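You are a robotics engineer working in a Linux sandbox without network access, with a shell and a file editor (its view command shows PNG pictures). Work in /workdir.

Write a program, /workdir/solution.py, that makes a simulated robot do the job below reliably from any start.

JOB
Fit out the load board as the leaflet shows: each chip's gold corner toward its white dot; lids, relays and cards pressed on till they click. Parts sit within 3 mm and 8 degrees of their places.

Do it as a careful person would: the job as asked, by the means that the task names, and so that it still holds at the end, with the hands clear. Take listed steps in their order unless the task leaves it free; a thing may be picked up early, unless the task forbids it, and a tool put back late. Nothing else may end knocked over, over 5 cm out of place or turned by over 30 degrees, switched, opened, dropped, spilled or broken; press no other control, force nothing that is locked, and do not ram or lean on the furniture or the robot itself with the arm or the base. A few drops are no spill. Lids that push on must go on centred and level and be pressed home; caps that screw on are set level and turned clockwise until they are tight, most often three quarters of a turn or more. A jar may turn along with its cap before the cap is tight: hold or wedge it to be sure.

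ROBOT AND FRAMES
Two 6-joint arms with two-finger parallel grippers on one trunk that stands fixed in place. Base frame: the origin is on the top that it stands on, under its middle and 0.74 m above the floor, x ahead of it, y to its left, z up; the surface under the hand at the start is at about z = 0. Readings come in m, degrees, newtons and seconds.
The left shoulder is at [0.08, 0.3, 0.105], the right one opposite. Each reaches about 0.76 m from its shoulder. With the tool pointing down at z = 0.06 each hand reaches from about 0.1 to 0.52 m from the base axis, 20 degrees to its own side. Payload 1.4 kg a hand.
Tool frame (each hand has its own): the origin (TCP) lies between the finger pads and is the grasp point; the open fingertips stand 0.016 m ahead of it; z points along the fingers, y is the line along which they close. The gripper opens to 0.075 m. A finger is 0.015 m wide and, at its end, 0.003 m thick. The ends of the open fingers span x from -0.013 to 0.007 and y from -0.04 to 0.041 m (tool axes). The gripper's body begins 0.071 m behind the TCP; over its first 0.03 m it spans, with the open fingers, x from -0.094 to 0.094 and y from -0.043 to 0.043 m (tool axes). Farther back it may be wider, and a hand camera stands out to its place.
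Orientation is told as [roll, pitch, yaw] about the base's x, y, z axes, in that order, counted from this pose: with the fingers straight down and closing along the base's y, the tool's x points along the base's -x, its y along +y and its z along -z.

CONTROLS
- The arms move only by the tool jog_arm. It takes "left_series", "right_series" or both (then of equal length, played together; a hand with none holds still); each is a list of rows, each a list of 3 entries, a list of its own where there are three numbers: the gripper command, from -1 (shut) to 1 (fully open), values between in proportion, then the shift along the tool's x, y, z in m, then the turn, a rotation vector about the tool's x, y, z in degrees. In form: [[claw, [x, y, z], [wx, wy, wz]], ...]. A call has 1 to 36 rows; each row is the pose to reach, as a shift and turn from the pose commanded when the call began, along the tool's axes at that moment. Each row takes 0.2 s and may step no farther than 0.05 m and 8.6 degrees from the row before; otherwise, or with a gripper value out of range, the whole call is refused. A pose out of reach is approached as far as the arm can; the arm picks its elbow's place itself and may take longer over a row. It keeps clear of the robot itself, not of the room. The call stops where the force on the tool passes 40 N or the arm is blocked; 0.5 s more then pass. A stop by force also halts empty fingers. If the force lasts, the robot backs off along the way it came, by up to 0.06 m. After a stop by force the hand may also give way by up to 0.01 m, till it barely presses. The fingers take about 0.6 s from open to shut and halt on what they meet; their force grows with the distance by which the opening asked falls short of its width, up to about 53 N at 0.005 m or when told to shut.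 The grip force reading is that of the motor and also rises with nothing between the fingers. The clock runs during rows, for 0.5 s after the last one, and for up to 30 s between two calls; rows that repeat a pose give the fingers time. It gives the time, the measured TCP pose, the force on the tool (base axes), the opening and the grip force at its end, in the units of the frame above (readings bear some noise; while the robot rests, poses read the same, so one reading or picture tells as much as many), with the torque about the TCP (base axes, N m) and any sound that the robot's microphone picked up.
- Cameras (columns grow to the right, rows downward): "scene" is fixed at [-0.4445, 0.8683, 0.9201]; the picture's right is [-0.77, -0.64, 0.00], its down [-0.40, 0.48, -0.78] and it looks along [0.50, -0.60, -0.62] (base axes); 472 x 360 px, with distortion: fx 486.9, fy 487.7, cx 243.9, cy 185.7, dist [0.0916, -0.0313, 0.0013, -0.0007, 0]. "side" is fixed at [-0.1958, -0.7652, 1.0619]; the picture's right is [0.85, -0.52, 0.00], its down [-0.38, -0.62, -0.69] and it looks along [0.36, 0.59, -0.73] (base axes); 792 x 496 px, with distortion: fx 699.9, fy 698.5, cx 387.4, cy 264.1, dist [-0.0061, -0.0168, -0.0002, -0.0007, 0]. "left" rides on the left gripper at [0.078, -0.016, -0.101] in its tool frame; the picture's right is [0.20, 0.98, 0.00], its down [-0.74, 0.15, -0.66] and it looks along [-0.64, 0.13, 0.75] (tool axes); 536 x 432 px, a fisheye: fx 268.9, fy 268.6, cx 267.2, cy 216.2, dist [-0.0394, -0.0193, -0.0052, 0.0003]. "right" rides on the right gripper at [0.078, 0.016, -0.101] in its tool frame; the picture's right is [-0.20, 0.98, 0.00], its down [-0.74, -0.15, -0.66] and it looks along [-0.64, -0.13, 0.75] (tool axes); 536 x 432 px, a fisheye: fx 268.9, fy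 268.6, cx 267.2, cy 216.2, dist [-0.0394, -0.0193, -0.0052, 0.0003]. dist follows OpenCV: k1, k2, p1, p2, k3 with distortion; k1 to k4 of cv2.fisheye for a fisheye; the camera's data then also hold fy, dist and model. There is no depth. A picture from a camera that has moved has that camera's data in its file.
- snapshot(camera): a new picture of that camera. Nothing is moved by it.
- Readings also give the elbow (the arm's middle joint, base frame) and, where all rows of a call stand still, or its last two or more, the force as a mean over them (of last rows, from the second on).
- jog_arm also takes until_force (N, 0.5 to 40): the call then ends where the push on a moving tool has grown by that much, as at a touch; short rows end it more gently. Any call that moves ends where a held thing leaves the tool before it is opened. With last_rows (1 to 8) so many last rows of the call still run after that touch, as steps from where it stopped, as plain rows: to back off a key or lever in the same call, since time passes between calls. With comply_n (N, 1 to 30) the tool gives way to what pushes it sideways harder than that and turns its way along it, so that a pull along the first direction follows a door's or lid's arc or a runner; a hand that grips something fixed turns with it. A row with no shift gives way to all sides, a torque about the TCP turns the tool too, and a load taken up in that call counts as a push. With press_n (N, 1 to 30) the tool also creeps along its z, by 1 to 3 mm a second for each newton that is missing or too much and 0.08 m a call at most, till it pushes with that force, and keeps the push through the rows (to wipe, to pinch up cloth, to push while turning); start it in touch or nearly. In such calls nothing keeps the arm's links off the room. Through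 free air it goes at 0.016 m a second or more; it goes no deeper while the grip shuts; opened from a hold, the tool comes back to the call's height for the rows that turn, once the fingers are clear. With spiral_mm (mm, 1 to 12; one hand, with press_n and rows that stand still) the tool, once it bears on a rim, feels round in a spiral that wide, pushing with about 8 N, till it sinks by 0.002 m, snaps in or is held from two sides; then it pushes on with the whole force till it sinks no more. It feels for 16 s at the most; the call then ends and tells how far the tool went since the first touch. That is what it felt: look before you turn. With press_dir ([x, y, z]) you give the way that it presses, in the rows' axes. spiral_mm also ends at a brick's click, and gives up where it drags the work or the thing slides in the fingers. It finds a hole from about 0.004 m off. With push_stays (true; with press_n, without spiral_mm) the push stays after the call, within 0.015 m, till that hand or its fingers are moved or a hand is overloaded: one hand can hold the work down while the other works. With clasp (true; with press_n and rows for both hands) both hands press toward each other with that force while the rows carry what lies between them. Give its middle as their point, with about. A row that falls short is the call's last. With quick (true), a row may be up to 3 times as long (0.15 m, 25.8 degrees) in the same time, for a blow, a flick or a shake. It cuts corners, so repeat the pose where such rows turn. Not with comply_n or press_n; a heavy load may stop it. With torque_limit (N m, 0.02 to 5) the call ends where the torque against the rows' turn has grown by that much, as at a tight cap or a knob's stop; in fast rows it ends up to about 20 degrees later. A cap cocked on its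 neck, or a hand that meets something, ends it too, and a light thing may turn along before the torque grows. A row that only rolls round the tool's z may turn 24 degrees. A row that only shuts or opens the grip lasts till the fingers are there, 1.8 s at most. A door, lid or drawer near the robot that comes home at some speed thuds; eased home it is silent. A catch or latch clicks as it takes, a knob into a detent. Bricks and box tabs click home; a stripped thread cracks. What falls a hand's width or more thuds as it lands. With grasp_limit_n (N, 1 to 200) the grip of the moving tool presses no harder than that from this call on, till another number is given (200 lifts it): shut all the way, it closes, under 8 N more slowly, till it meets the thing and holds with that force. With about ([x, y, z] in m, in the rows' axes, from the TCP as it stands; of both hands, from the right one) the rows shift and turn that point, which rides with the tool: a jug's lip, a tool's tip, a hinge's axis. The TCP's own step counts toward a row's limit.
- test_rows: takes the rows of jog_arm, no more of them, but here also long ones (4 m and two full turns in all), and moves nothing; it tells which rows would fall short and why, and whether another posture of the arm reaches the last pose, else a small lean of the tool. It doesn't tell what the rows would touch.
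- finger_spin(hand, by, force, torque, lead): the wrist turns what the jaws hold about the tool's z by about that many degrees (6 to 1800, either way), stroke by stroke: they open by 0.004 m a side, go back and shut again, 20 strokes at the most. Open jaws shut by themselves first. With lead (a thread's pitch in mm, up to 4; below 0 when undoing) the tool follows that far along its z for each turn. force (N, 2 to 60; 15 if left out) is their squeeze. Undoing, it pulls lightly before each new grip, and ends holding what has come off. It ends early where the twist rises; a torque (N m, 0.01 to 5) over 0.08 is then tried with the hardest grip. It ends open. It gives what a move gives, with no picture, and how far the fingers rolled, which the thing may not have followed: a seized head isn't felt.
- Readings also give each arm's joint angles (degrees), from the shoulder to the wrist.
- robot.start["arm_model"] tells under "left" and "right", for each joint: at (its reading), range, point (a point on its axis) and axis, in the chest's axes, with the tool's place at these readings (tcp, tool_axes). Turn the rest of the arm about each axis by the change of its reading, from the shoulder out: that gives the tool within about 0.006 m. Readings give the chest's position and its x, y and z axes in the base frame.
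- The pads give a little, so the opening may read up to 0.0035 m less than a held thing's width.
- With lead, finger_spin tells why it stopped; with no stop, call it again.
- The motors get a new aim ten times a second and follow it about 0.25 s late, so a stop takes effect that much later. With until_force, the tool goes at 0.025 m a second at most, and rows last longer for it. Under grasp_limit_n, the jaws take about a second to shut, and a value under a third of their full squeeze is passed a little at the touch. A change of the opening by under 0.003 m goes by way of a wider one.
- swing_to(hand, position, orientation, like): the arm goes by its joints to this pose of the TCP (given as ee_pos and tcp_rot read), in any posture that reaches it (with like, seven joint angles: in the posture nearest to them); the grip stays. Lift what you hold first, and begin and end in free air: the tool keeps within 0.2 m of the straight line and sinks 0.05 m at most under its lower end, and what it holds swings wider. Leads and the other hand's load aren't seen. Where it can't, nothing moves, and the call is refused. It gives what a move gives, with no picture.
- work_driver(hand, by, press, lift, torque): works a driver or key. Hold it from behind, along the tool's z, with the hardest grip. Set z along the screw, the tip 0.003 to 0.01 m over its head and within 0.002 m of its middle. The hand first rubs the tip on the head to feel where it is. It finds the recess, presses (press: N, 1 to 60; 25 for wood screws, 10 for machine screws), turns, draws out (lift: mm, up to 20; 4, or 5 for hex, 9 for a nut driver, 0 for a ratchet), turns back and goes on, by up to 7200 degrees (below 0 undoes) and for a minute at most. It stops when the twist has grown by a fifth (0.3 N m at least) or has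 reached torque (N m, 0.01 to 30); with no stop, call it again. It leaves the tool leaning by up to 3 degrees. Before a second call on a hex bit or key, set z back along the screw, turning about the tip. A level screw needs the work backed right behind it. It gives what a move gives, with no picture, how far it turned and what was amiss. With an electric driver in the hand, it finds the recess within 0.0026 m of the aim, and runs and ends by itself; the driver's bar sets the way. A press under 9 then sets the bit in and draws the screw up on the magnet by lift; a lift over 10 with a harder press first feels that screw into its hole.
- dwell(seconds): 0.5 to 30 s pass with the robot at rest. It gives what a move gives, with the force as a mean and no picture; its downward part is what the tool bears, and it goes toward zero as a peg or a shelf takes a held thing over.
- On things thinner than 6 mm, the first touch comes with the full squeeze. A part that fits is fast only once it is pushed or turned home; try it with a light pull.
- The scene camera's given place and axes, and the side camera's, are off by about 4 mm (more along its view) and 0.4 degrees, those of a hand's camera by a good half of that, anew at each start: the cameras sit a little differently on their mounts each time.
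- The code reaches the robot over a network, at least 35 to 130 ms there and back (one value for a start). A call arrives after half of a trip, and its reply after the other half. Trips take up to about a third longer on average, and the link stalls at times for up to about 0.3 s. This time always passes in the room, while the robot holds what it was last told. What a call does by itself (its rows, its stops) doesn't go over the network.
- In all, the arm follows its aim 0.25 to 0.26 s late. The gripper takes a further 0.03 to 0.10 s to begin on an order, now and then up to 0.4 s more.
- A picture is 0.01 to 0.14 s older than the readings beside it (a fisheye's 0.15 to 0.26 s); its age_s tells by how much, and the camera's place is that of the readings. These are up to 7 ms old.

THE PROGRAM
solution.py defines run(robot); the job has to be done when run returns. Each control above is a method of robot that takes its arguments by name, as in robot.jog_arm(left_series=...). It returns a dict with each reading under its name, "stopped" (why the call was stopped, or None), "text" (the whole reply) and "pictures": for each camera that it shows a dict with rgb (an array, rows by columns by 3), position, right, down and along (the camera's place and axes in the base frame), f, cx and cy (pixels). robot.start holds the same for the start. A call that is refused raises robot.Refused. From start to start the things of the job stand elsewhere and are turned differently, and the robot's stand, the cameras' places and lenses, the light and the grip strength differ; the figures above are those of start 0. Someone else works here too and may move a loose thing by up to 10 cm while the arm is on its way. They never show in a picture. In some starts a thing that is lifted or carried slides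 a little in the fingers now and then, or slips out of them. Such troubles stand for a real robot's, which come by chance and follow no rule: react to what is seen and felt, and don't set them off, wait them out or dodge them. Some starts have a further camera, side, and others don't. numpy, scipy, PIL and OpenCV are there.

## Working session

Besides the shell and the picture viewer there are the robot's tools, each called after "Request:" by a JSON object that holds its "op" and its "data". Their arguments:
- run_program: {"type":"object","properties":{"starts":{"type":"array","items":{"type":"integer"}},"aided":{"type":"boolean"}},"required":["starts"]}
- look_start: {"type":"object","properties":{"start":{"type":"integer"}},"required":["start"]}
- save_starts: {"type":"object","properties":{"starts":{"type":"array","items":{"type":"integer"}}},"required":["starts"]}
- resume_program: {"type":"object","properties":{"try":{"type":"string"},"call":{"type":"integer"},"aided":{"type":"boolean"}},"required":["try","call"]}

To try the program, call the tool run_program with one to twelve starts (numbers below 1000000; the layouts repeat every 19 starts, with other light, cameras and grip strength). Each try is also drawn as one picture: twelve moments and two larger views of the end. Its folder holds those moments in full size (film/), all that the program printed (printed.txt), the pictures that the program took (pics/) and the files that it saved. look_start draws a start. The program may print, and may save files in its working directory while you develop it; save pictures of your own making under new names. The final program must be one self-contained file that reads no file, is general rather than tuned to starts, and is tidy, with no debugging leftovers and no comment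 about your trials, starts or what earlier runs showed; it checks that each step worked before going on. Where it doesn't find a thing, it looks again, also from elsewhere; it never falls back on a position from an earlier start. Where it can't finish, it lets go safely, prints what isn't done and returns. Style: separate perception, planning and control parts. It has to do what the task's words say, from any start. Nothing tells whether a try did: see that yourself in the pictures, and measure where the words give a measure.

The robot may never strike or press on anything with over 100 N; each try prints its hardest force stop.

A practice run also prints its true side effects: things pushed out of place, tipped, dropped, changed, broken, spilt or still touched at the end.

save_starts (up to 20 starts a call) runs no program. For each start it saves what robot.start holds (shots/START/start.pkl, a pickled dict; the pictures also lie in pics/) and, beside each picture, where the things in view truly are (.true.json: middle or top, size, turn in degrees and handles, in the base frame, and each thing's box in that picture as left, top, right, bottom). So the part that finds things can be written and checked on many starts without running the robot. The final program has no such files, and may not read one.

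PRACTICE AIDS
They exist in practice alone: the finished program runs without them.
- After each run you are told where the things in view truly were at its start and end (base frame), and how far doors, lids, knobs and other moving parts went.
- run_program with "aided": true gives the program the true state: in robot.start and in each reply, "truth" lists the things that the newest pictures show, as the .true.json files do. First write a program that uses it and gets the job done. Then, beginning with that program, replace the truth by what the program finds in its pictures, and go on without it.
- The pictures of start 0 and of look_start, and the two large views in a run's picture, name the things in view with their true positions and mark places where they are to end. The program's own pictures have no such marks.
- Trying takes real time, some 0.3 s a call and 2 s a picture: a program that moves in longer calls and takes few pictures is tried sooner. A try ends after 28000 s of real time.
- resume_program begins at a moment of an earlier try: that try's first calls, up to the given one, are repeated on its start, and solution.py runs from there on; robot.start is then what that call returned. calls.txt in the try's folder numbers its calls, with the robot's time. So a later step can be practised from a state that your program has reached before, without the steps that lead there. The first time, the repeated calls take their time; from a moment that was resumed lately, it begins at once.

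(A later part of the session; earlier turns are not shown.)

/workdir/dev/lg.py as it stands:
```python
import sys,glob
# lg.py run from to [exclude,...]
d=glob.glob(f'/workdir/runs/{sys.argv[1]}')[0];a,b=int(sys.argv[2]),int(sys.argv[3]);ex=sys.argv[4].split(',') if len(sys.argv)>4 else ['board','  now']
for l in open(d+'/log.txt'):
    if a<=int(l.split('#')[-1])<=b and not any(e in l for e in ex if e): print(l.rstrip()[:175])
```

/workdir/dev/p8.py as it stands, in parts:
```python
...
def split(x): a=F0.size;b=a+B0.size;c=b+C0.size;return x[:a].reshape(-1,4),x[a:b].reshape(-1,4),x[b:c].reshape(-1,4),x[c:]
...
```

```bash
cd /workdir; cat src/j_grasps.py; cat src/j_touches.py
```

```text
from i_motion import *


# ======================================================================================================================
# Planning: grips, and moves of parts
# ======================================================================================================================

PAD_POINTS = lattice(np.arange(-8, 6), [0], np.arange(1.5, 16))
GRIP_SLIDES = lattice(np.arange(-6, 6.1, 1.5), [0], np.arange(-7, 7.1, 0.75))
TIP_CLEARANCE, LEAST_OVERLAP, STEEPEST = 1.2, 30, 56
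RELEASE_GAP, LIFT = 6.0, 24.0
SLIGHT_TILT = 16.0
LEAST_GRIP_COST, GOOD_PLAN, DETOUR_COST, HARD_PICK = 0.35, 1.5, 1.5, 4.5
SKEWS = [turn_z(turn) @ turn_x(roll) @ turn_y(lean) for turn, roll, lean in sorted(
    lattice((0, -15, 15, -30, 30), (0, -14, 14), (0, -14, 14))[1:], key=norm)]

# The corners on and round the board in which a card's foot may be set, with y pointing out of the wall.
WALLS = ([turn_z(turn) @ shift(y=SLOTS_Y[0] + SLOT_SIDE) for turn in (0, 180)]
         + [turn_z(turn) @ shift(y=BASE_SIZE[1] / 2, z=-BOARD_TOP) for turn in (0, 180)]
         + [turn_z(turn) @ shift(x, BASE_SIZE[0] / 2, -BOARD_TOP) for turn in (90, -90) for x in (-90, 0, 90)])

# frame: the tool's pose in the part's frame. skew: the turn that the closing jaws give the part, in its own frame.
Grip = namedtuple("Grip", "frame hold")
Move = namedtuple("Move", "cost hand grip opening goal skew final", defaults=(np.eye(4), False))


def lean_of(tool):
    """The angle between the fingers and straight down."""
    return np.degrees(np.arccos(np.clip(-tool[2, 2], -1, 1)))


def centred_grips(kind):
    """The grips with the pads on the middles of two faces, at all tilts about the line of closing."""
    return [Grip(shift(z=(hold.bottom + hold.top) / 2) @ turn_z(hold.heading + flip) @ turn_y(tilt) @ pose(TOOL_DOWN)
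                 @ pose(position=-PAD_MIDDLE), hold)
            for hold in kind.holds for flip in (0, 180) for tilt in np.arange(-180, 180, 7.5)]


def look_pose(tool):
    """Where the hand waits over a part to look at it."""
    return shift(z=18) @ tool @ shift(z=-32)


def tilt_of(frame):
    """By how much the fingers point aside from straight down a card that they hold by the ends of its handle."""
    return np.degrees(np.arctan2(frame[1, 2], -frame[2, 2])) if abs(frame[0, 1]) > 0.9 else 0.0


def swivelled(frame, share=1.0):
    """Such a grip, turned a share of the way to where the fingers point straight down the card."""
    return shift(z=HANDLE_MIDDLE) @ turn_x(-share * tilt_of(frame)) @ shift(z=-HANDLE_MIDDLE) @ frame


def swivel_way(wall, frame, shares):
    """Tool poses that lean a card's foot into the corner under a wall, and swivel the card in the fingers about it."""
    tilt = tilt_of(frame)
    foot = wall @ shift(z=1.5) @ turn_z(0 if tilt > 0 else 180)
    return [foot @ turn_x((share - 1) * tilt / 2) @ swivelled(frame, share) for share in shares]


def rise_over(terrain, kind, place):
    """How far a part has to be lifted to be clear of all that is round it."""
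    return LIFT - 8 - min(0, terrain.clearance(apply(place, kind.shape.outline()), 12))


def posture_cost(space, tools, opening):
    """The strain of taking these tool poses, or infinity if one is out of reach or the hand's bulk is in the way."""
    cost = 0.0
    for tool in tools:
        joints = space.joints(tool)
        margin = min(joint_margin(joints), joints[2] - JOINT_LOW[2] - 5)
        room = space.bulk_clearance(joints, tool, opening) if margin > 1.5 else -1
        if room < 0:
            return np.inf
        cost = max(cost, max(0, 12 - margin) / 8 + max(0, 10 - room) / 10 + max(0, 45 - joints[2]) / 50)
    return cost + space.bad_luck(tools[0])


def swivel_cost(space, kind, wall, frame):
    """How hard it is to swivel a card against a wall."""
    shares, outline, width = (0, 0.35, 0.7, 1), kind.shape.outline(), kind.holds[0].width
    way = swivel_way(wall, frame, shares)
    points = [apply(tool, np.vstack([finger_skin(width), apply(invert(swivelled(frame, share)), outline[outline[:, 2] > 20])]))
              for tool, share in zip(way, shares)]
    floor = apply(wall, lattice(np.linspace(-34, 34, 7), (6, 14, 22), [2]))
    if space.terrain.clearance(np.vstack(points), 4) < 4 or space.terrain.clearance(floor, 1) < 0:
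        return np.inf
    return posture_cost(space, way + [shift(z=LIFT + 6) @ way[0], shift(z=LIFT) @ way[-1]], width)


def best_wall(space, kind, frame):
    """The cost of swivelling a card at the wall that suits its grip best, and that wall in the board's frame."""
    best = (np.inf, None)
    for index, wall in enumerate(WALLS):
        if best[0] > 0.1 * index:
            best = min(best, (0.1 * index + swivel_cost(space, kind, space.calibration.board @ wall, frame), wall),
                       key=lambda option: option[0])
    return best


def finger_room(terrain, tool, openings, margins):
    """For each slide of the grip, the widest of the margins that the fingers' ends keep from things, or zero."""
    skin = np.vstack([finger_skin(opening) for opening in openings])
    points = apply(tool, skin[skin[:, 2] > -25] + GRIP_SLIDES[:, None])
    return np.max([margin * (terrain.clearance(points, margin) >= TIP_CLEARANCE) for margin in margins], 0)


def overlap_cost(grip):
    """For each slide of the grip, how poorly the pads cover the faces."""
    hold = grip.hold
    points = apply(turn_z(-hold.heading) @ grip.frame, PAD_POINTS + GRIP_SLIDES[:, None])[..., [0, 2]]
    points -= (0, (hold.bottom + hold.top) / 2)
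    half = np.array([hold.length, hold.top - hold.bottom]) / 2
    covered = np.clip(half + 0.5 - abs(points), 0, 1).prod(-1)
    area = covered.sum(1)
    off_centre = abs((points * covered[..., None]).sum(1) / (area[:, None] + 1e-6)) @ (0.12, 0.06)
    overhang = np.maximum(0, -points[..., 1].min(1) - half[1] + TIP_CLEARANCE)
    return np.where(area < LEAST_OVERLAP, np.inf, 60 / (area + 1e-6) + off_centre + 0.25 * overhang)


def stages(kind, spot, lies):
    """The poses in which a part may be set down at a spot."""
    return [resting(kind, turn_z(heading) @ lie, *spot[:2]) for lie in lies for heading in range(0, 360, 45)
            if heading < 360 / kind.symmetry or abs(lie[2, 2]) < 0.99]


def placing_cost(space, kind, grip, place):
    """How hard it is to bring a part that is held in a certain way to a place."""
    tool = shift(z=2) @ place @ grip.frame
    if lean_of(tool) > STEEPEST + 8:
        return np.inf
    tools = [tool, shift(z=rise_over(space.terrain, kind, place)) @ tool]
    return (lean_of(tool) / 28) ** 2 + posture_cost(space, tools, grip.hold.width + RELEASE_GAP)


def refuge(space, kind, grip, spots):
    """A good pose close by in which to set a held part down, or None. A card may be left to lie down from a lean."""
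    lies = list(enumerate(kind.lies[:3]))
    if kind in CARDS:
        lies = [((CARD_LEAN - lean) / 15, turn_x(side * lean)) for lean in (CARD_LEAN, 50, 35) for side in (1, -1)]
    best, limit = None, 10.0
    for remoteness, spot in zip(itertools.count(0, 0.4), spots):
        for drawback, lie in lies:
            for place in stages(kind, spot, [lie]) if remoteness + drawback < limit else ():
                cost = remoteness + drawback + placing_cost(space, kind, grip, place)
                if cost < limit:
                    best, limit = place, cost
    return best


def settled(kind, place):
    """The pose that a part takes when it is let go: a card with its foot on the table lies down."""
    if kind not in CARDS or place[2, 3] > 3:
        return place
    place = max((place @ twin for twin in twins(kind)), key=lambda twin: twin[2, 1])
    return place @ turn_x(CARD_LEAN - np.degrees(np.arctan2(place[2, 1], place[2, 2])))


class Stance:
    """A pose at which a part is taken or set down, and how hard it is to get there with each grip."""

    def __init__(self, planner, place, taking):
        self.planner, self.pose, self.taking = planner, place, taking
        self.rise = rise_over(planner.terrain, planner.kind, place)
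        leans = np.degrees(np.arccos(np.clip(-planner.directions @ place[2, :3], -1, 1)))
        self.lean_costs = np.where(leans < STEEPEST, (leans / (45 if taking else 28)) ** 2, np.inf)
        self.strains = {}

    def tool(self, frame):
        return self.pose @ frame

    def strain(self, hand, number):
        if (hand, number) not in self.strains:
            grip = self.planner.grips[number]
            tool = shift(z=2) @ self.tool(grip.frame)
            passage = [tool, shift(z=self.rise + 4) @ tool] + [look_pose(tool)] * self.taking
            self.strains[hand, number] = posture_cost(self.planner.spaces[hand], passage, grip.hold.width + 12)
        return self.strains[hand, number]


class SlotStance(Stance):
    """A card's seat. A card that is held aslant is first swivelled in the fingers, best with its face toward the camera."""

    def __init__(self, planner, place):
        super().__init__(planner, place, False)
        tilts = np.array([abs(tilt_of(grip.frame)) for grip in planner.grips])
        edge_on = np.array([abs(apply(grip.frame, CAMERA_BALLS[1])[1]) < 40 for grip in planner.grips])
        swivel_costs = np.where(tilts < 2 * STEEPEST - 10, 0.3 + (tilts / 100) ** 2 + 2.5 * edge_on, np.inf)
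        self.lean_costs = np.where(tilts > SLIGHT_TILT, swivel_costs, self.lean_costs)

    def tool(self, frame):
        return self.pose @ (swivelled(frame) if abs(tilt_of(frame)) > SLIGHT_TILT else frame)

    def strain(self, hand, number):
        frame, strain, swivels = self.planner.grips[number].frame, super().strain(hand, number), self.planner.swivels
        if strain == np.inf or abs(tilt_of(frame)) <= SLIGHT_TILT:
            return strain
        if (hand, number) not in swivels:
            swivels[hand, number] = best_wall(self.planner.spaces[hand], self.planner.kind, frame)[0]
        return strain + swivels[hand, number]


class FreeAir:
    """A stance that suits every grip."""

    pose, lean_costs = None, 0.0

    @staticmethod
    def tool(frame):
        return shift(z=900) @ frame

    @staticmethod
    def strain(hand, number):
        return 0.0


class Planner:
    """Finds how to take one part where it lies and bring it to a seat."""

    def __init__(self, spaces, kind, place, seat):
        self.spaces, self.kind = spaces, kind
        self.terrain = next(iter(spaces.values())).terrain
        self.grips, self.swivels = centred_grips(kind), {}
        self.directions = np.array([grip.frame[:3, 2] for grip in self.grips])
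        self.start = Stance(self, place, True)
        self.seats = [SlotStance(self, seat @ twin) if kind in CARDS else Stance(self, seat @ twin, False)
                      for twin in twins(kind)[:2]]
        self.pick_cost = self.cost_of_taking(self.start)
        self.direct = self.best_move(self.start, self.seats) if self.pick_cost < np.inf else None

    def fitted(self, hand, grip, start, goal):
        """Slides a grip to where it holds best while the fingers have room at both ends of the move."""
        width, best = grip.hold.width, Move(np.inf, hand, grip, 0, goal.pose)
        room = finger_room(self.terrain, goal.tool(grip.frame), (width, width + RELEASE_GAP), (1, 2, 3))
        costs = grip.hold.cost + overlap_cost(grip) + np.array([np.inf, 0.5, 0.2, 0])[room]
        for gap, gap_cost in ((16, 0), (10, 0.3), (6, 0.8)):
            if costs.min() + gap_cost < best.cost:
                room = finger_room(self.terrain, start.tool(grip.frame), (width + 2, width + gap), (1, 2, 3))
                total = costs + gap_cost + np.array([np.inf, 1.2, 0.4, 0])[room]
                if total.min() < best.cost:
                    slid = grip._replace(frame=grip.frame @ pose(position=GRIP_SLIDES[total.argmin()]))
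                    best = Move(total.min(), hand, slid, width + gap, goal.pose)
        return best

    def best_move(self, start, goals, limit=np.inf):
        """The cheapest move under the limit from one stance to any of the others, or None."""
        best = None
        for bound, number, index in sorted((cost, number, index) for index, goal in enumerate(goals)
                                           for number, cost in enumerate(start.lean_costs + goal.lean_costs)):
            if bound + LEAST_GRIP_COST >= limit:
                break
            goal = goals[index]
            first, second = (goal, start) if goal in self.seats else (start, goal)
            strain, hand = min((first.strain(hand, number) + second.strain(hand, number)
                                if first.strain(hand, number) < limit else np.inf, hand) for hand in self.spaces)
            if bound + strain + LEAST_GRIP_COST < limit:
                move = self.fitted(hand, self.grips[number], start, goal)
                if bound + strain + move.cost < limit:
                    limit = bound + strain + move.cost
                    best = move._replace(cost=limit, final=goal in self.seats)
        return best

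    def cost_of_taking(self, stance):
        move = self.best_move(stance, [FreeAir])
        return move.cost if move else np.inf

    def promise(self):
        """A rough cost by which to choose among like parts."""
        return self.direct.cost if self.direct else 10 + min(self.pick_cost, 10)

    def useful_lies(self):
        """A card is only ever laid flat, and any other part stays upright if it is."""
        return self.kind.lies[:1 if self.kind in CARDS or self.start.pose[2, 2] > 0.9 else 3]

    def by_stage(self, groups, limit):
        """The first move of the cheapest way under the limit that leads over one of the stages, or None."""
        best, patience = None, 3
        for group in groups:
            if limit < GOOD_PLAN or not patience:
                break
            for stage in group:
                onward = self.best_move(Stance(self, stage, True), self.seats, limit - LEAST_GRIP_COST / 2)
                there = onward and self.best_move(self.start, [Stance(self, stage, False)], 2 * (limit - onward.cost))
                if there:
                    best, limit = there, onward.cost + there.cost / 2
            patience -= limit < np.inf
        return best

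    def stepping_stones(self, spot):
        """The stages at a spot from which the part can be taken up again and put down the right way up."""
        righted = [Stance(self, stage, False) for stage in stages(self.kind, spot, self.kind.lies[:1])]
        return [Stance(self, stage, False) for stage in stages(self.kind, spot, self.useful_lies())
                if self.best_move(Stance(self, stage, True), righted, 2 * HARD_PICK)]

    def fetching(self, spots):
        """A move that just brings a part nearer or turns it round, if need be with jaws that meet it askew, or None."""
        middle, stones = pose(position=self.kind.shape.middle()), {}
        for turn in [np.eye(4)] + (SKEWS if is_small(self.kind) else []):
            skew = middle @ turn @ invert(middle)
            start = Stance(self, self.start.pose @ skew, True)
            for index, spot in enumerate(spots if self.cost_of_taking(start) < np.inf else ()):
                if index not in stones:
                    stones[index] = self.stepping_stones(spot)
                move = self.best_move(start, stones[index], 2 * HARD_PICK)
                if move:
                    return move._replace(skew=skew)
        return None

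    def next_move(self, spots, perches, detours):
        """The part's next move, into its seat or to a spot or perch on the way there, or None."""
        move = self.direct
        if self.pick_cost < np.inf:
            groups = [perches] + [stages(self.kind, spot, self.useful_lies()) for spot in spots]
            move = self.by_stage(groups, move.cost - DETOUR_COST * (1 + detours) if move else np.inf) or move
        return move or self.fetching(spots)
from j_grasps import *


# ======================================================================================================================
# Planning: pressing and dragging with the fingertips
# ======================================================================================================================

FINGERTIP = np.array([TIP_INNER, TIP_OUTER, (-8.5, 0, 15), (-8.5, 2.7, 15), TIP_BACK])
DRAGS = np.array([length * np.array([cos(heading), sin(heading), 0])
                  for length in (35, 65, 95) for heading in range(0, 360, 30)])

# tool: the tool's pose when the fingertips touch the part. way: how far they then draw it.
Touch = namedtuple("Touch", "cost hand tool opening way")


def orientations(leans):
    """Tool orientations with the fingers leaning by these angles, to all sides."""
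    return [turn_z(side) @ turn_y(lean) @ turn_z(heading - side) @ pose(TOOL_DOWN)
            for lean in leans for side in range(0, 360 if lean else 1, 30) for heading in range(0, 360, 30)]


def touching(orientation, point, opening):
    """The tool pose that sets the fingers' lowest corners on a point."""
    corners = apply(orientation, np.vstack([finger_points(FINGERTIP, side, opening) for side in (-1, 1)]))
    return pose(position=point - corners[corners[:, 2] < corners[:, 2].min() + 1.2].mean(0)) @ orientation


def touch_cost(space, tools, opening):
    skin = finger_skin(opening)
    if min(space.terrain.clearance(apply(tool, skin[skin[:, 2] > -25]), 2) for tool in tools) < TIP_CLEARANCE:
        return np.inf
    return (lean_of(tools[0]) / 30) ** 2 + posture_cost(space, tools + [shift(z=LIFT) @ tool for tool in tools], opening)


def plan_press(spaces, kind, place):
    """How to press straight down on a part that stands in its seat, or None."""
    top = apply(place, (0, 0, kind.shape.vertices()[:, 2].max()))
    opening = 2 * kind.bore + 8 if kind.bore else 0.0
    for leans in ((0,), (10, 20)):
        tools = [touching(orientation, top, opening) for orientation in orientations(leans)]
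        options = [Touch(touch_cost(space, [tool], opening), hand, tool, opening, np.zeros(3))
                   for hand, space in spaces.items() for tool in tools]
        best = min(options, key=lambda touch: touch.cost)
        if best.cost < np.inf:
            return best
    return None


def top_points(kind, place):
    """A few points on a lying part's highest faces, well apart and away from their rims."""
    own = Terrain(np.zeros(MAP_CELLS.shape[:2]), [(kind.shape, place)])
    middle = apply(place, kind.shape.middle())
    points = middle + flat_offsets(30, 1.5)
    points[:, 2] = own.height(points)
    level = own.height(points[:, None] + flat_offsets(4, 4) * 1.1).min(1) > points[:, 2].max() - 1.5
    points = points[level & (norm((points - middle)[:, :2]) >= (kind.bore and kind.bore + 5))]
    chosen, spacing = [], 4 if is_small(kind) else 16
    for point in points[np.argsort(norm(points - middle))]:
        if all(norm(point - other) > spacing for other in chosen):
            chosen.append(point)
    return chosen


def slides_freely(terrain, kind, place, way):
    """Whether a part meets nothing on a way that it does not already rest on."""
    outline = apply(place, kind.shape.outline())
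    allowed = np.maximum(terrain.height(outline, 5), np.maximum(3, outline[:, 2] - 2))
    return all((terrain.height(outline + share * way, 3) <= allowed).all() for share in np.linspace(0.15, 1.1, 9))


def plan_drag(planner, spots):
    """How to draw a part that is hard to take to where it is easier, or None."""
    kind, place, spaces = planner.kind, planner.start.pose, planner.spaces
    starts = [Touch(touch_cost(space, [tool], 0.0), hand, tool, 0.0, None)
              for point in top_points(kind, place) for hand, space in spaces.items()
              if norm(point - arm_base(hand)) < 640
              for tool in (touching(orientation, point, 0.0) for orientation in orientations((0, 14, 26, 35, 42)))]
    starts = sorted((touch for touch in starts if touch.cost < np.inf), key=lambda touch: touch.cost)

    def hardship(way):
        there = pose(position=way) @ place
        astray = min((norm((spot - there[:3, 3])[:2]) for spot in spots), default=0.0)
        return min(planner.cost_of_taking(Stance(planner, there, True)), 2 * HARD_PICK) + astray / 150 + norm(way) / 200

    ways = [way for way in DRAGS if starts and slides_freely(planner.terrain, kind, place, way)]
    best, limit = None, hardship(np.zeros(3)) + 0.3
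    for cost, way in sorted(((hardship(way), way) for way in ways), key=lambda option: option[0]):
        for touch in starts[:60]:
            if cost + touch.cost / 4 >= limit:
                break
            tools = [pose(position=share * way) @ touch.tool for share in (0, 0.55, 1.1)]
            total = cost + touch_cost(spaces[touch.hand], tools, 0.0) / 4
            if total < limit:
                best, limit = touch._replace(cost=total, way=way), total
    return best


def plan_action(planner, spots, tray, detours):
    """The next move or drag of a part, or None."""
    homes = [tray @ home for home in CHIP.homes] if planner.kind is CHIP and tray is not None else []
    perches = [place for place in homes if planner.terrain.height(place[:3, 3]) < PEDESTAL_TOP + 2]
    drag = plan_drag(planner, spots) if HARD_PICK < planner.pick_cost < np.inf and detours < 3 else None
    return drag or planner.next_move(spots, perches, detours) or plan_drag(planner, spots)
```

```bash
cd /workdir; cat src/l_survey.py; cat dev/devsol.sh dev/build.py; cat dev/h8.py
```

```text
from k_arm import *


# ======================================================================================================================
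# Control: the survey of the table
# ======================================================================================================================

BOARD_IN_SIGHT = 665.0


class Unfinished(Exception):
    """The job, or a step of it, cannot be done."""


class Part:
    """A part that has been found."""

    def __init__(self, kind, place):
        self.kind, self.pose = kind, place
        self.detours = 0

    @property
    def middle(self):
        return apply(self.pose, self.kind.shape.middle())


class Cell:
    """Both arms and what is known of the table."""

    def __init__(self, robot):
        self.calibration = Calibration({hand: read_mount(robot.start, hand) for hand in SIDES})
        self.arms = {hand: Arm(robot, hand, self.calibration) for hand in SIDES}
        self.surroundings, self.heights = Surroundings(), assumed_heights()
        self.tray, self.loose, self.seated = None, [], {}
        self.hands, self.working = list(SIDES), set(SIDES)
        self.mishaps, self.felt = {hand: [] for hand in SIDES}, []

    @property
    def board(self):
        return self.calibration.board

    def seated_things(self, board=None):
        return [(step.kind.shape, (self.board if board is None else board) @ step.seat) for step in self.seated.values()]

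    def things(self, without=None):
        """The shapes and poses of all that is known to be on the table."""
        things = [(shape, place) for shape, place in ((BOARD, self.board), (TRAY, self.tray)) if place is not None]
        return things + self.seated_things() + [(part.kind.shape, part.pose) for part in self.loose if part is not without]

    def missing(self, kind):
        """How many parts of a kind are neither seated nor known to lie somewhere."""
        return (sum(step.kind is kind and step.name not in self.seated for step in STEPS)
                - sum(part.kind is kind for part in self.loose))

    def terrain(self, without=None):
        return Terrain(self.heights, self.things(without) + self.felt)

    def free_spots(self, without=None):
        return free_spots(self.surroundings, self.terrain(without), self.board, 16)

    def spaces(self, without=None):
        terrain = self.terrain(without)
        return {hand: Space(hand, self.calibration, terrain, self.mishaps[hand]) for hand in SIDES}

    def travel(self, hand, joints, load=np.zeros((0, 3)), without=None):
        """Takes an arm to a posture through free air, after parking the other."""
        spaces = self.spaces(without)
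        for other in self.working - {hand}:
            self._travel(spaces[other], parked_joints(other))
        self.working = {hand}
        self._travel(spaces[hand], joints, load)

    def _travel(self, space, joints, load=np.zeros((0, 3))):
        arm = self.arms[space.hand]
        opening = max(arm.opening, arm.opening_asked)
        way, clearance = space.route(arm.joints, joints, opening, load)
        if clearance < -10 or not space.admits(joints, opening):
            raise Stopped("no clear way")
        arm.follow(way)

    def look_from(self, hand, joints):
        self.travel(hand, joints)
        if self.arms[hand].opening_asked < FULL_OPENING:
            self.arms[hand].set_opening(FULL_OPENING)
        return self.arms[hand].look()

    def park(self):
        for hand in sorted(self.working):
            self._travel(self.spaces()[hand], parked_joints(hand))
        self.working = set()


class Survey:
    """Calibrates the arms on the board and looks over the table."""

    def __init__(self, cell):
        self.cell, self.calibration = cell, cell.calibration
        self.views, self.sighted, self.traces, self.misses, self.decoys = [], [], [], [], []
        spaces = cell.spaces()
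        self.viewpoints = {hand: [joints for joints in viewpoints(hand)
                                  if spaces[hand].travel_clearance(joints, FULL_OPENING, np.zeros((0, 3))) > 5]
                           for hand in SIDES}

    def take(self, hand, joints):
        self.views.append(self.cell.look_from(hand, joints))
        return self.views[-1]

    def relocate(self):
        for view in self.views:
            self.calibration.locate(view)

    def imagined(self, hand, joints):
        """A view as it would be from a posture, without its picture."""
        view = copy.copy(next(view for view in self.views if view.hand == hand))
        view.camera = self.calibration.tool(hand, joints) @ self.calibration.mount(hand)
        view.to_camera = invert(view.camera)
        return view

    def find_board(self):
        for swing in (20, -15, 50):
            for hand, side in SIDES.items():
                self.take(hand, np.array([-side * swing, -15, 92, 78, 0, 0.0]))
            spots = blob_spots(colour_map(self.views, "green", BOARD_TOP), 124, 250, 1, MAP_CELLS[..., 0] < 400)
            if len(spots) and any(view.shows(spots[0] + flat_offsets(120, 30)).mean() > 0.6 for view in self.views):
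                self.calibration.board = shift(*spots[0][:2], BOARD_TOP)
                return
        raise Unfinished("the board was not found")

    def board_share(self, view):
        """How much of the board a view shows from near enough."""
        spots = apply(self.cell.board, lattice(np.linspace(-60, 60, 4), np.linspace(-120, 120, 7), [0]))
        return view.shows(spots).mean() * (norm(view.eye - self.cell.board[:3, 3]) < 470)

    def sight(self, view):
        """Adds a view of the board to the calibration."""
        if view not in self.sighted and self.board_share(self.calibration.locate(view)) > 0.45:
            fit = sight_board(view, self.cell.board, self.calibration.doubt(view))
            if fit is not None:
                self.calibration.add_board(view, fit)
                self.sighted.append(view)

    def calibration_postures(self, hand, count):
        """The postures with the board well in sight that tell most about the arm's errors."""
        options = []
        for joints in self.viewpoints[hand]:
            view = self.imagined(hand, joints)
            if self.board_share(view) > 0.7:
                camera, twists = self.calibration.camera_jacobian(hand, joints)
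                noise = POSE_NOISE * max(1, norm(view.eye - self.cell.board[:3, 3]) / 260) ** 2
                options.append((joints, (adjoint(invert(camera)) @ twists) / noise[:, None]))
        information, chosen = np.diag(ERROR_SPREADS ** -2), []
        for _ in range(min(count, len(options))):
            gains = [np.linalg.slogdet(information + rows.T @ rows)[1] for _, rows in options]
            joints, rows = options.pop(int(np.argmax(gains)))
            information += rows.T @ rows
            chosen.append(joints)
        return chosen

    def covering_postures(self, wanted, count, views):
        """Postures that add most to the sight of the wanted spots in these views, as pairs of hand and joints."""
        def worth(view):
            return view.shows(wanted) * np.clip((340 / norm(wanted - view.eye)) ** 2 - 0.25, 0, 1)

        options = [(hand, joints) for hand in self.cell.hands for joints in self.viewpoints[hand] if joints[4] == 0]
        worths = np.array([worth(self.imagined(*option)) for option in options])
        cover, chosen = sum((worth(view) for view in views), np.zeros(len(wanted))), []
        while len(chosen) < count:
            gains = (np.exp(-1.5 * cover) * (1 - np.exp(-1.5 * worths))).mean(1)
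            if gains.max() < 0.006:
                break
            chosen.append(options[gains.argmax()])
            cover += worths[gains.argmax()]
            worths[gains.argmax()] = 0
        return chosen

    def in_turn(self, hand, postures):
        """The postures in an order that keeps the way short."""
        postures, here = list(postures), self.cell.arms[hand].joints
        while postures:
            here = postures.pop(int(np.argmin([norm((joints - here) * (2, 1, 1, 1, 1, 1)) for joints in postures])))
            yield here

    def calibrate(self):
        cell = self.cell
        cell.hands = [hand for hand in reversed(SIDES) if norm((cell.board[:3, 3] - arm_base(hand))[:2]) < BOARD_IN_SIGHT]
        for hand in cell.hands:
            for joints in self.in_turn(hand, self.calibration_postures(hand, 6)):
                self.sight(self.take(hand, joints))
            own = [view for view in self.views if view.hand == hand]
            self.calibration.add_fingers(hand, fit_fingers(own, self.calibration.mount(hand)))
            self.relocate()
        cell.hands = [hand for hand in cell.hands if self.calibration.knows(hand)]
        self.views = [view for view in self.views if view.hand in cell.hands]
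        if not cell.hands:
            raise Unfinished("the board was not found")

    def overlook(self, wanted, count, views=()):
        """Takes pictures that, with the given ones, show the wanted spots; returns the new ones."""
        chosen, before = self.covering_postures(wanted, count, views), len(self.views)
        for hand in sorted(SIDES, key=lambda hand: hand not in self.cell.working):
            for joints in self.in_turn(hand, [joints for owner, joints in chosen if owner == hand]):
                self.take(hand, joints)
        return self.views[before:]

    def work_area(self):
        spots = lattice(np.arange(10, 620, 25), np.arange(-560, 561, 25) + self.cell.board[1, 3], [0])
        return spots[np.min([norm(spots - arm_base(hand)) for hand in self.cell.hands], 0) < 660]

    def map_surroundings(self):
        """Works out the heights of all that is not one of the known things."""
        cell = self.cell
        self.traces += cell.things()
        cell.surroundings = Surroundings()
        for view in self.views:
            cell.surroundings.add(view, self.traces)
        cell.heights = cell.surroundings.heights(cell.board)

    def find(self, kind, views, area, least=FAIR_MATCH, **options):
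        """Adds the missing parts of a kind that these pictures show to the loose ones."""
        cell = self.cell
        matches = find_parts(kind, views, cell.board, cell.tray, area, cell.missing(kind), cell.things() + self.decoys, **options)
        log(' find', kind.name, [(round(float(m.quality), 2), apply(m.pose, kind.shape.middle()).round().tolist(), round(float(m.pose[2, 2]), 2)) for m in matches]) if options or any(m.quality < GOOD_MATCH for m in matches) or len(matches) < cell.missing(kind) else 0  #D
        cell.loose += [Part(kind, match.pose) for match in matches if match.quality > least]

    def hunt(self, kind, last_place=None, views=()):
        """Looks for the missing parts of a kind: in the pictures at hand, round a last place, then all over the table."""
        cell, views = self.cell, list(views)
        rounds = [(self.work_area(), 14, True, GOOD_MATCH), (self.work_area(), 0, True, FAIR_MATCH)]
        if last_place is not None:
            spot = apply(last_place, kind.shape.middle()) * (1, 1, 0)
            near, distances = spot + flat_offsets(130, 26), norm(MAP_CELLS - spot)
            rounds = [(near, 0, distances < 140, GOOD_MATCH), (near, 3, distances < 170, GOOD_MATCH)] + rounds
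        for wanted, count, area, least in rounds:
            if cell.missing(kind) and count:
                views += self.overlook(wanted, count, views)
            if cell.missing(kind) and views:
                self.find(kind, views, area & cell.surroundings.open_area(), least, thorough=True, last_place=last_place)
        if cell.missing(kind):
            self.decoys = []
        self.map_surroundings()

    def hunt_afresh(self, kind):
        self.cell.loose = [part for part in self.cell.loose if part.kind is not kind]
        self.hunt(kind)

    def seek(self, part, view):
        """Looks for a part that is not where it was thought to be. A place that has misled twice is passed over."""
        if any(norm(part.middle - spot) < 12 for spot in self.misses):
            self.decoys.append((part.kind.shape, part.pose))
        self.misses.append(part.middle)
        self.cell.loose.remove(part)
        self.hunt(part.kind, part.pose, [view])

    def run(self):
        cell = self.cell
        self.find_board()
        self.calibrate()
        self.overlook(self.work_area(), 16, self.views)
        for view in self.views:
            self.sight(view)
        self.relocate()
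        tray = find_tray(self.views, cell.board)
        cell.tray = tray.pose if tray.quality > FAIR_MATCH else None
        self.map_surroundings()
        for kind in KINDS:
            self.find(kind, self.views, cell.surroundings.open_area())
        self.map_surroundings()
cat > /workdir/solution.py <<'F'
import sys;sys.path[:0]=['/workdir/dev']
from harness import dev_run
def run(robot): dev_run(robot)
F
import glob,re,ast,sys,collections
out=''
for f in sorted(glob.glob('/workdir/src/*.py')):
    L=[l for l in open(f).read().split('\n') if not l.rstrip().endswith('#D') and not re.match(r'from [a-z]_\w+ import \*',l)]
    out+='\n'.join(L).strip('\n')+'\n\n\n'
out=out.rstrip('\n')+'\n'
tree=ast.parse(out)
names=collections.Counter(re.findall(r'[A-Za-z_]\w*',out))
defs=[n.name for n in ast.walk(tree) if isinstance(n,(ast.FunctionDef,ast.ClassDef))]+[n.id for n in ast.walk(tree) if isinstance(n,ast.Name) and isinstance(n.ctx,ast.Store)]+[n.attr for n in ast.walk(tree) if isinstance(n,ast.Attribute) and isinstance(n.ctx,ast.Store)]
print('used once:',sorted({d for d in defs if names[d]==1}))
import builtins
known=set(defs)|set(dir(builtins))|{a.arg for n in ast.walk(tree) if isinstance(n,ast.arguments) for a in n.args+n.kwonlyargs+[x for x in (n.vararg,n.kwarg) if x]}|{a.asname or a.name for n in ast.walk(tree) if isinstance(n,(ast.Import,ast.ImportFrom)) for a in n.names}|{n.name for n in ast.walk(tree) if isinstance(n,ast.ExceptHandler)}
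print('unknown:',{n.id for n in ast.walk(tree) if isinstance(n,ast.Name) and n.id not in known})
print('lines',out.count('\n'),'long',[i+1 for i,l in enumerate(out.split('\n')) if len(l)>130])
open(sys.argv[1] if len(sys.argv)>1 else '/workdir/solution.py','w').write(out)
import sys;sys.path.insert(0,'/workdir/dev')
from harness import *
import re
builtins.log=lambda *a:None
rows=[]
for d in sorted(glob.glob('/workdir/runs/02[78]*')+glob.glob('/workdir/runs/03[23]*')):
    run=os.path.basename(d);fresh=False
    for l in open(d+'/log.txt'):
        if l.startswith(' closed'): fresh=True
        if l.startswith('  held') and fresh:
            fresh=False;n=int(l.split('#')[-1]);f=f'/workdir/ck/keep/{run}_{n:04d}_held.pkl'
            if not os.path.exists(f): continue
            kind,view,place=load(f)
            if kind in CARDS: continue
            pads=view.tool@pose(position=PAD_MIDDLE);mid=apply(place,kind.shape.middle())
            ray=unit(mid-view.eye);y=view.tool[:3,1];ray=unit(ray-y*(ray@y));perp=np.cross(y,ray)
            p=place
            for _ in range(4):
                fit=refine([view],kind.shape,p,Prior(p,pads,(1.5,.3,1.5,.4,.8,.4)),(),held=True);p=fit.pose
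            q=rate([view],kind.shape,kind.colour,fit,(),True).quality
            s=apply(p,kind.shape.middle())-mid
            rows.append((kind.name,round(view.opening/5)*5,run,n,q,s@ray,s@perp,s@y,(tw(invert(pads)@p@invert(place)@pads))[4],place[2,2],lean_of(view.tool)))
pickle.dump(rows,open('/tmp/h8.pkl','wb'))
import collections
G=collections.defaultdict(list)
for r in rows: G[r[0],r[1]].append(r[4:])
for k,v in sorted(G.items()):
    v=np.array(v);med=np.median(v,0);print(k,len(v),'q %.2f'%med[0],'ray %.2f±%.2f perp %.2f±%.2f y %.2f±%.2f pitch %.2f±%.2f'%tuple(x for i in (1,2,3,4) for x in (med[i],1.48*np.median(abs(v[:,i]-med[i])))),'max ray',np.sort(abs(v[:,1]))[-3:].round(1),'max perp',np.sort(abs(v[:,2]))[-3:].round(1))
```

```bash
cd /workdir; python dev/h8.py; python dev/lg.py 033_start55 330 372 'board fit' | cut -c1-170
```

```text
('chip', 25) 47 q 2.13 ray 0.69±1.00 perp -0.13±0.66 y 0.03±0.22 pitch -0.13±0.48 max ray [1.8 2.  2.2] max perp [1.4 1.7 2.1]
('chip nest', 55) 43 q 2.20 ray -0.39±0.60 perp -0.15±0.57 y 0.02±0.08 pitch -0.33±0.31 max ray [1.6 1.9 2. ] max perp [1.3 1.6 1.7]
('contact block', 40) 11 q 2.10 ray -0.07±0.23 perp -0.25±0.67 y -0.11±0.07 pitch 0.11±0.21 max ray [0.4 0.5 1. ] max perp [0.7 0.7 1.1]
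('contact block', 55) 29 q 2.25 ray -0.32±0.44 perp -0.26±0.54 y -0.01±0.10 pitch -0.41±0.32 max ray [0.8 1.3 1.5] max perp [1.1 1.3 2.3]
('heat sink', 30) 41 q 1.96 ray -0.29±0.90 perp -0.21±0.40 y 0.04±0.15 pitch 0.32±0.38 max ray [1.7 1.8 2. ] max perp [1.3 1.3 1.3]
('orange relay', 15) 29 q 2.15 ray -0.79±1.13 perp -0.31±0.86 y -0.05±0.29 pitch -0.08±1.56 max ray [3.8 3.9 4.7] max perp [1.2 1.3 1.4]
('orange relay', 20) 41 q 2.31 ray -0.32±0.62 perp -0.15±0.56 y -0.00±0.25 pitch -0.73±0.61 max ray [2.  3.1 5.9] max perp [1.1 1.3 1.3]
('socket lid', 40) 17 q 2.12 ray -0.14±0.65 perp -0.28±0.72 y -0.09±0.12 pitch -0.17±0.27 max ray [1.3 1.4 6. ] max perp [1.2 1.2 2.1]
('socket lid', 55) 27 q 2.10 ray 0.02±0.59 perp -0.19±0.50 y 0.07±0.09 pitch -0.45±0.56 max ray [1.2 1.6 1.6] max perp [1.3 1.7 1.8]
('white relay', 15) 7 q 1.83 ray 0.42±1.50 perp -0.05±0.54 y 0.32±0.37 pitch -1.31±1.41 max ray [1.3 2.3 2.5] max perp [0.5 0.9 1. ]
('white relay', 20) 52 q 1.98 ray 0.31±1.05 perp -0.18±0.53 y 0.01±0.26 pitch 1.01±1.14 max ray [2.5 3.6 5.4] max perp [1.2 1.5 1.7]
 inspect 2.38 [ 0.7  -0.5   0.1  -0.34 -0.4   0.92] #331
 down [ 0.14 -0.69  0.8   0.04  0.01  0.09] #334
 closed 20.1 [ 0.09 -1.21  0.89  0.24  0.    0.09] #335
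  held 2.08 0 [ 0.03 -0.05  0.28  0.    0.61  0.01] #338
  board [-0.33 -0.2  -0.39  0.04  0.18 -0.07] #338
  now [ 0.61 -0.12 10.16] 0.24 #339
  now [1.34 0.74 9.78] 0.06 #340
  now [-0.33 -0.89  8.46] 0.35 #341
  held 2.4 0 [ 0.73 -0.18 -1.04  0.04 -2.47 -0.05] #342
  board [-0.89 -0.47  0.44  0.02  0.26  0.08] #342
  now [-0.72  0.32  9.24] 0.46 #343
  now [ 0.91 -0.06  8.38] 0.14 #344
  now [0.68 0.97 8.58] 0.33 #345
  in [1.21 0.79 5.92] 8.0 [3.4, 1.0, 6.3] #346
  pushed [1.3  0.54 4.13] [2.9, 0.9, 8.7] #347
  home [1.16 0.78 4.32] [0.6, -0.1, 4.9] #348
   press [334.15 394.35  44.64] [2.6, 0.2, 8.9] False #349
   press [334.16 394.07  40.67] [0.6, -0.3, 11.0] True #350
  released [0.79 0.33 0.95] True #353
 SEAT white relay in K2 2.67 [-0.37 -0.17  1.41 -0.45  0.45  0.34] #354
 TRUTH [-4. -0. -0.] 90.0 1 [0.014, 0.044] #354
CK 11 call 354 t 588.3 cpu 86 #354
orange relay in K3 at [161. 340.  15.] left 1.3 ('final', 7, 8, 16, 32) #354
 inspect 2.28 [-1.05 -0.64  0.22 -0.54 -0.4  -0.81] #357
 down [-0.37  0.01  0.35 -0.06 -0.02 -0.17] #360
 closed 14.9 [-0.2  -0.25  0.37  0.04  0.08 -0.15] #361
  held 2.46 0 [ 0.27 -0.22 -0.22  0.05 -0.13 -0.05] #364
  board [-0.6  -0.11 -0.07 -0.44 -0.37 -0.07] #364
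  now [-0.36  0.91  9.02] 0.24 #365
  now [ 0.11 -0.41 10.09] 0.35 #366
  held 2.44 0 [ 0.16 -0.09 -0.31 -0.02 -0.26 -0.02] #367
  board [-0.17  0.4  -0.23 -0.09 -0.03  0.06] #367
  now [-0.74  0.68 11.08] 0.07 #368
  now [ 0.54  0.06 10.99] 0.26 #369
  now [ 0.3  -0.58 10.48] 0.17 #370
  in [ 0.67 -0.15  5.21] 8.0 [0.1, 0.3, 6.2] #371
  pushed [0.16 0.54 3.04] [2.0, 3.1, 9.9] #372
```

```bash
cd /workdir; cat > dev/h9.py <<'F'
import glob,re,os,numpy as np,collections
num=lambda s:np.array([float(x) for x in re.findall(r'-?\d+\.?\d*(?:e-?\d+)?',s)])
G=collections.defaultdict(list)
for d in sorted(glob.glob('/workdir/runs/02[5-9]*')+glob.glob('/workdir/runs/03*')):
    if not os.path.exists(d+'/log.txt'): continue
    name=None
    for l in open(d+'/log.txt'):
        m=re.match(r'(\w[\w ]+?) (on site|in K|in J).* at .*\(\'final\', (\d+), (\d+)',l)
        if m: name=m.group(1).split()[-1];tot=np.zeros(6);first=None;lean=int(m.group(4));insp=None;bad=False;last=None
        elif re.match(r'\w.* at ',l): name=None
        if name is None: continue
        if l.startswith(' inspect'): insp=num(l.split('[')[1].split(']')[0])
        if l.startswith('  held'):
            t=num(l.split('[')[1].split(']')[0]);tot+=t
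            if first is None:first=t
        if 'spiral' in l: bad=True
        if l.startswith('  released') and not bad and lean<20:
            off=num(l.split('[')[1].split(']')[0])
            if name in('relay','lid') and 'True' not in l: continue
            G[name].append((tot[0]*-.59+tot[2]*.81,tot[0]*.81+tot[2]*.59,off[2],insp[2],np.hypot(*off[:2])))
for k,v in G.items():
    v=np.array(v);A=np.c_[np.ones(len(v)),v[:,0],v[:,1]];c=np.linalg.lstsq(A,v[:,2],rcond=None)[0]
    print(k,len(v),'sd ray %.2f perp %.2f z %.2f'%tuple(v[:,:3].std(0)),'coef',c.round(2),'res %.2f'%(v[:,2]-A@c).std(),'xy rms %.2f'%np.sqrt((v[:,4]**2).mean()))
F
python dev/h9.py
```

```text
block 37 sd ray 0.61 perp 1.05 z 0.31 coef [0.05 0.05 0.01] res 0.31 xy rms 0.47
nest 36 sd ray 0.60 perp 0.64 z 0.31 coef [-0.1   0.02 -0.09] res 0.31 xy rms 0.52
chip 38 sd ray 0.64 perp 0.63 z 0.62 coef [-1.03 -0.16 -0.19] res 0.60 xy rms 0.58
lid 32 sd ray 0.59 perp 0.90 z 0.32 coef [-0.44  0.08  0.1 ] res 0.30 xy rms 0.81
sink 33 sd ray 1.00 perp 1.62 z 0.50 coef [-0.91 -0.18  0.05] res 0.47 xy rms 0.62
relay 56 sd ray 0.81 perp 0.56 z 0.76 coef [ 0.63 -0.21 -0.21] res 0.72 xy rms 0.59
```

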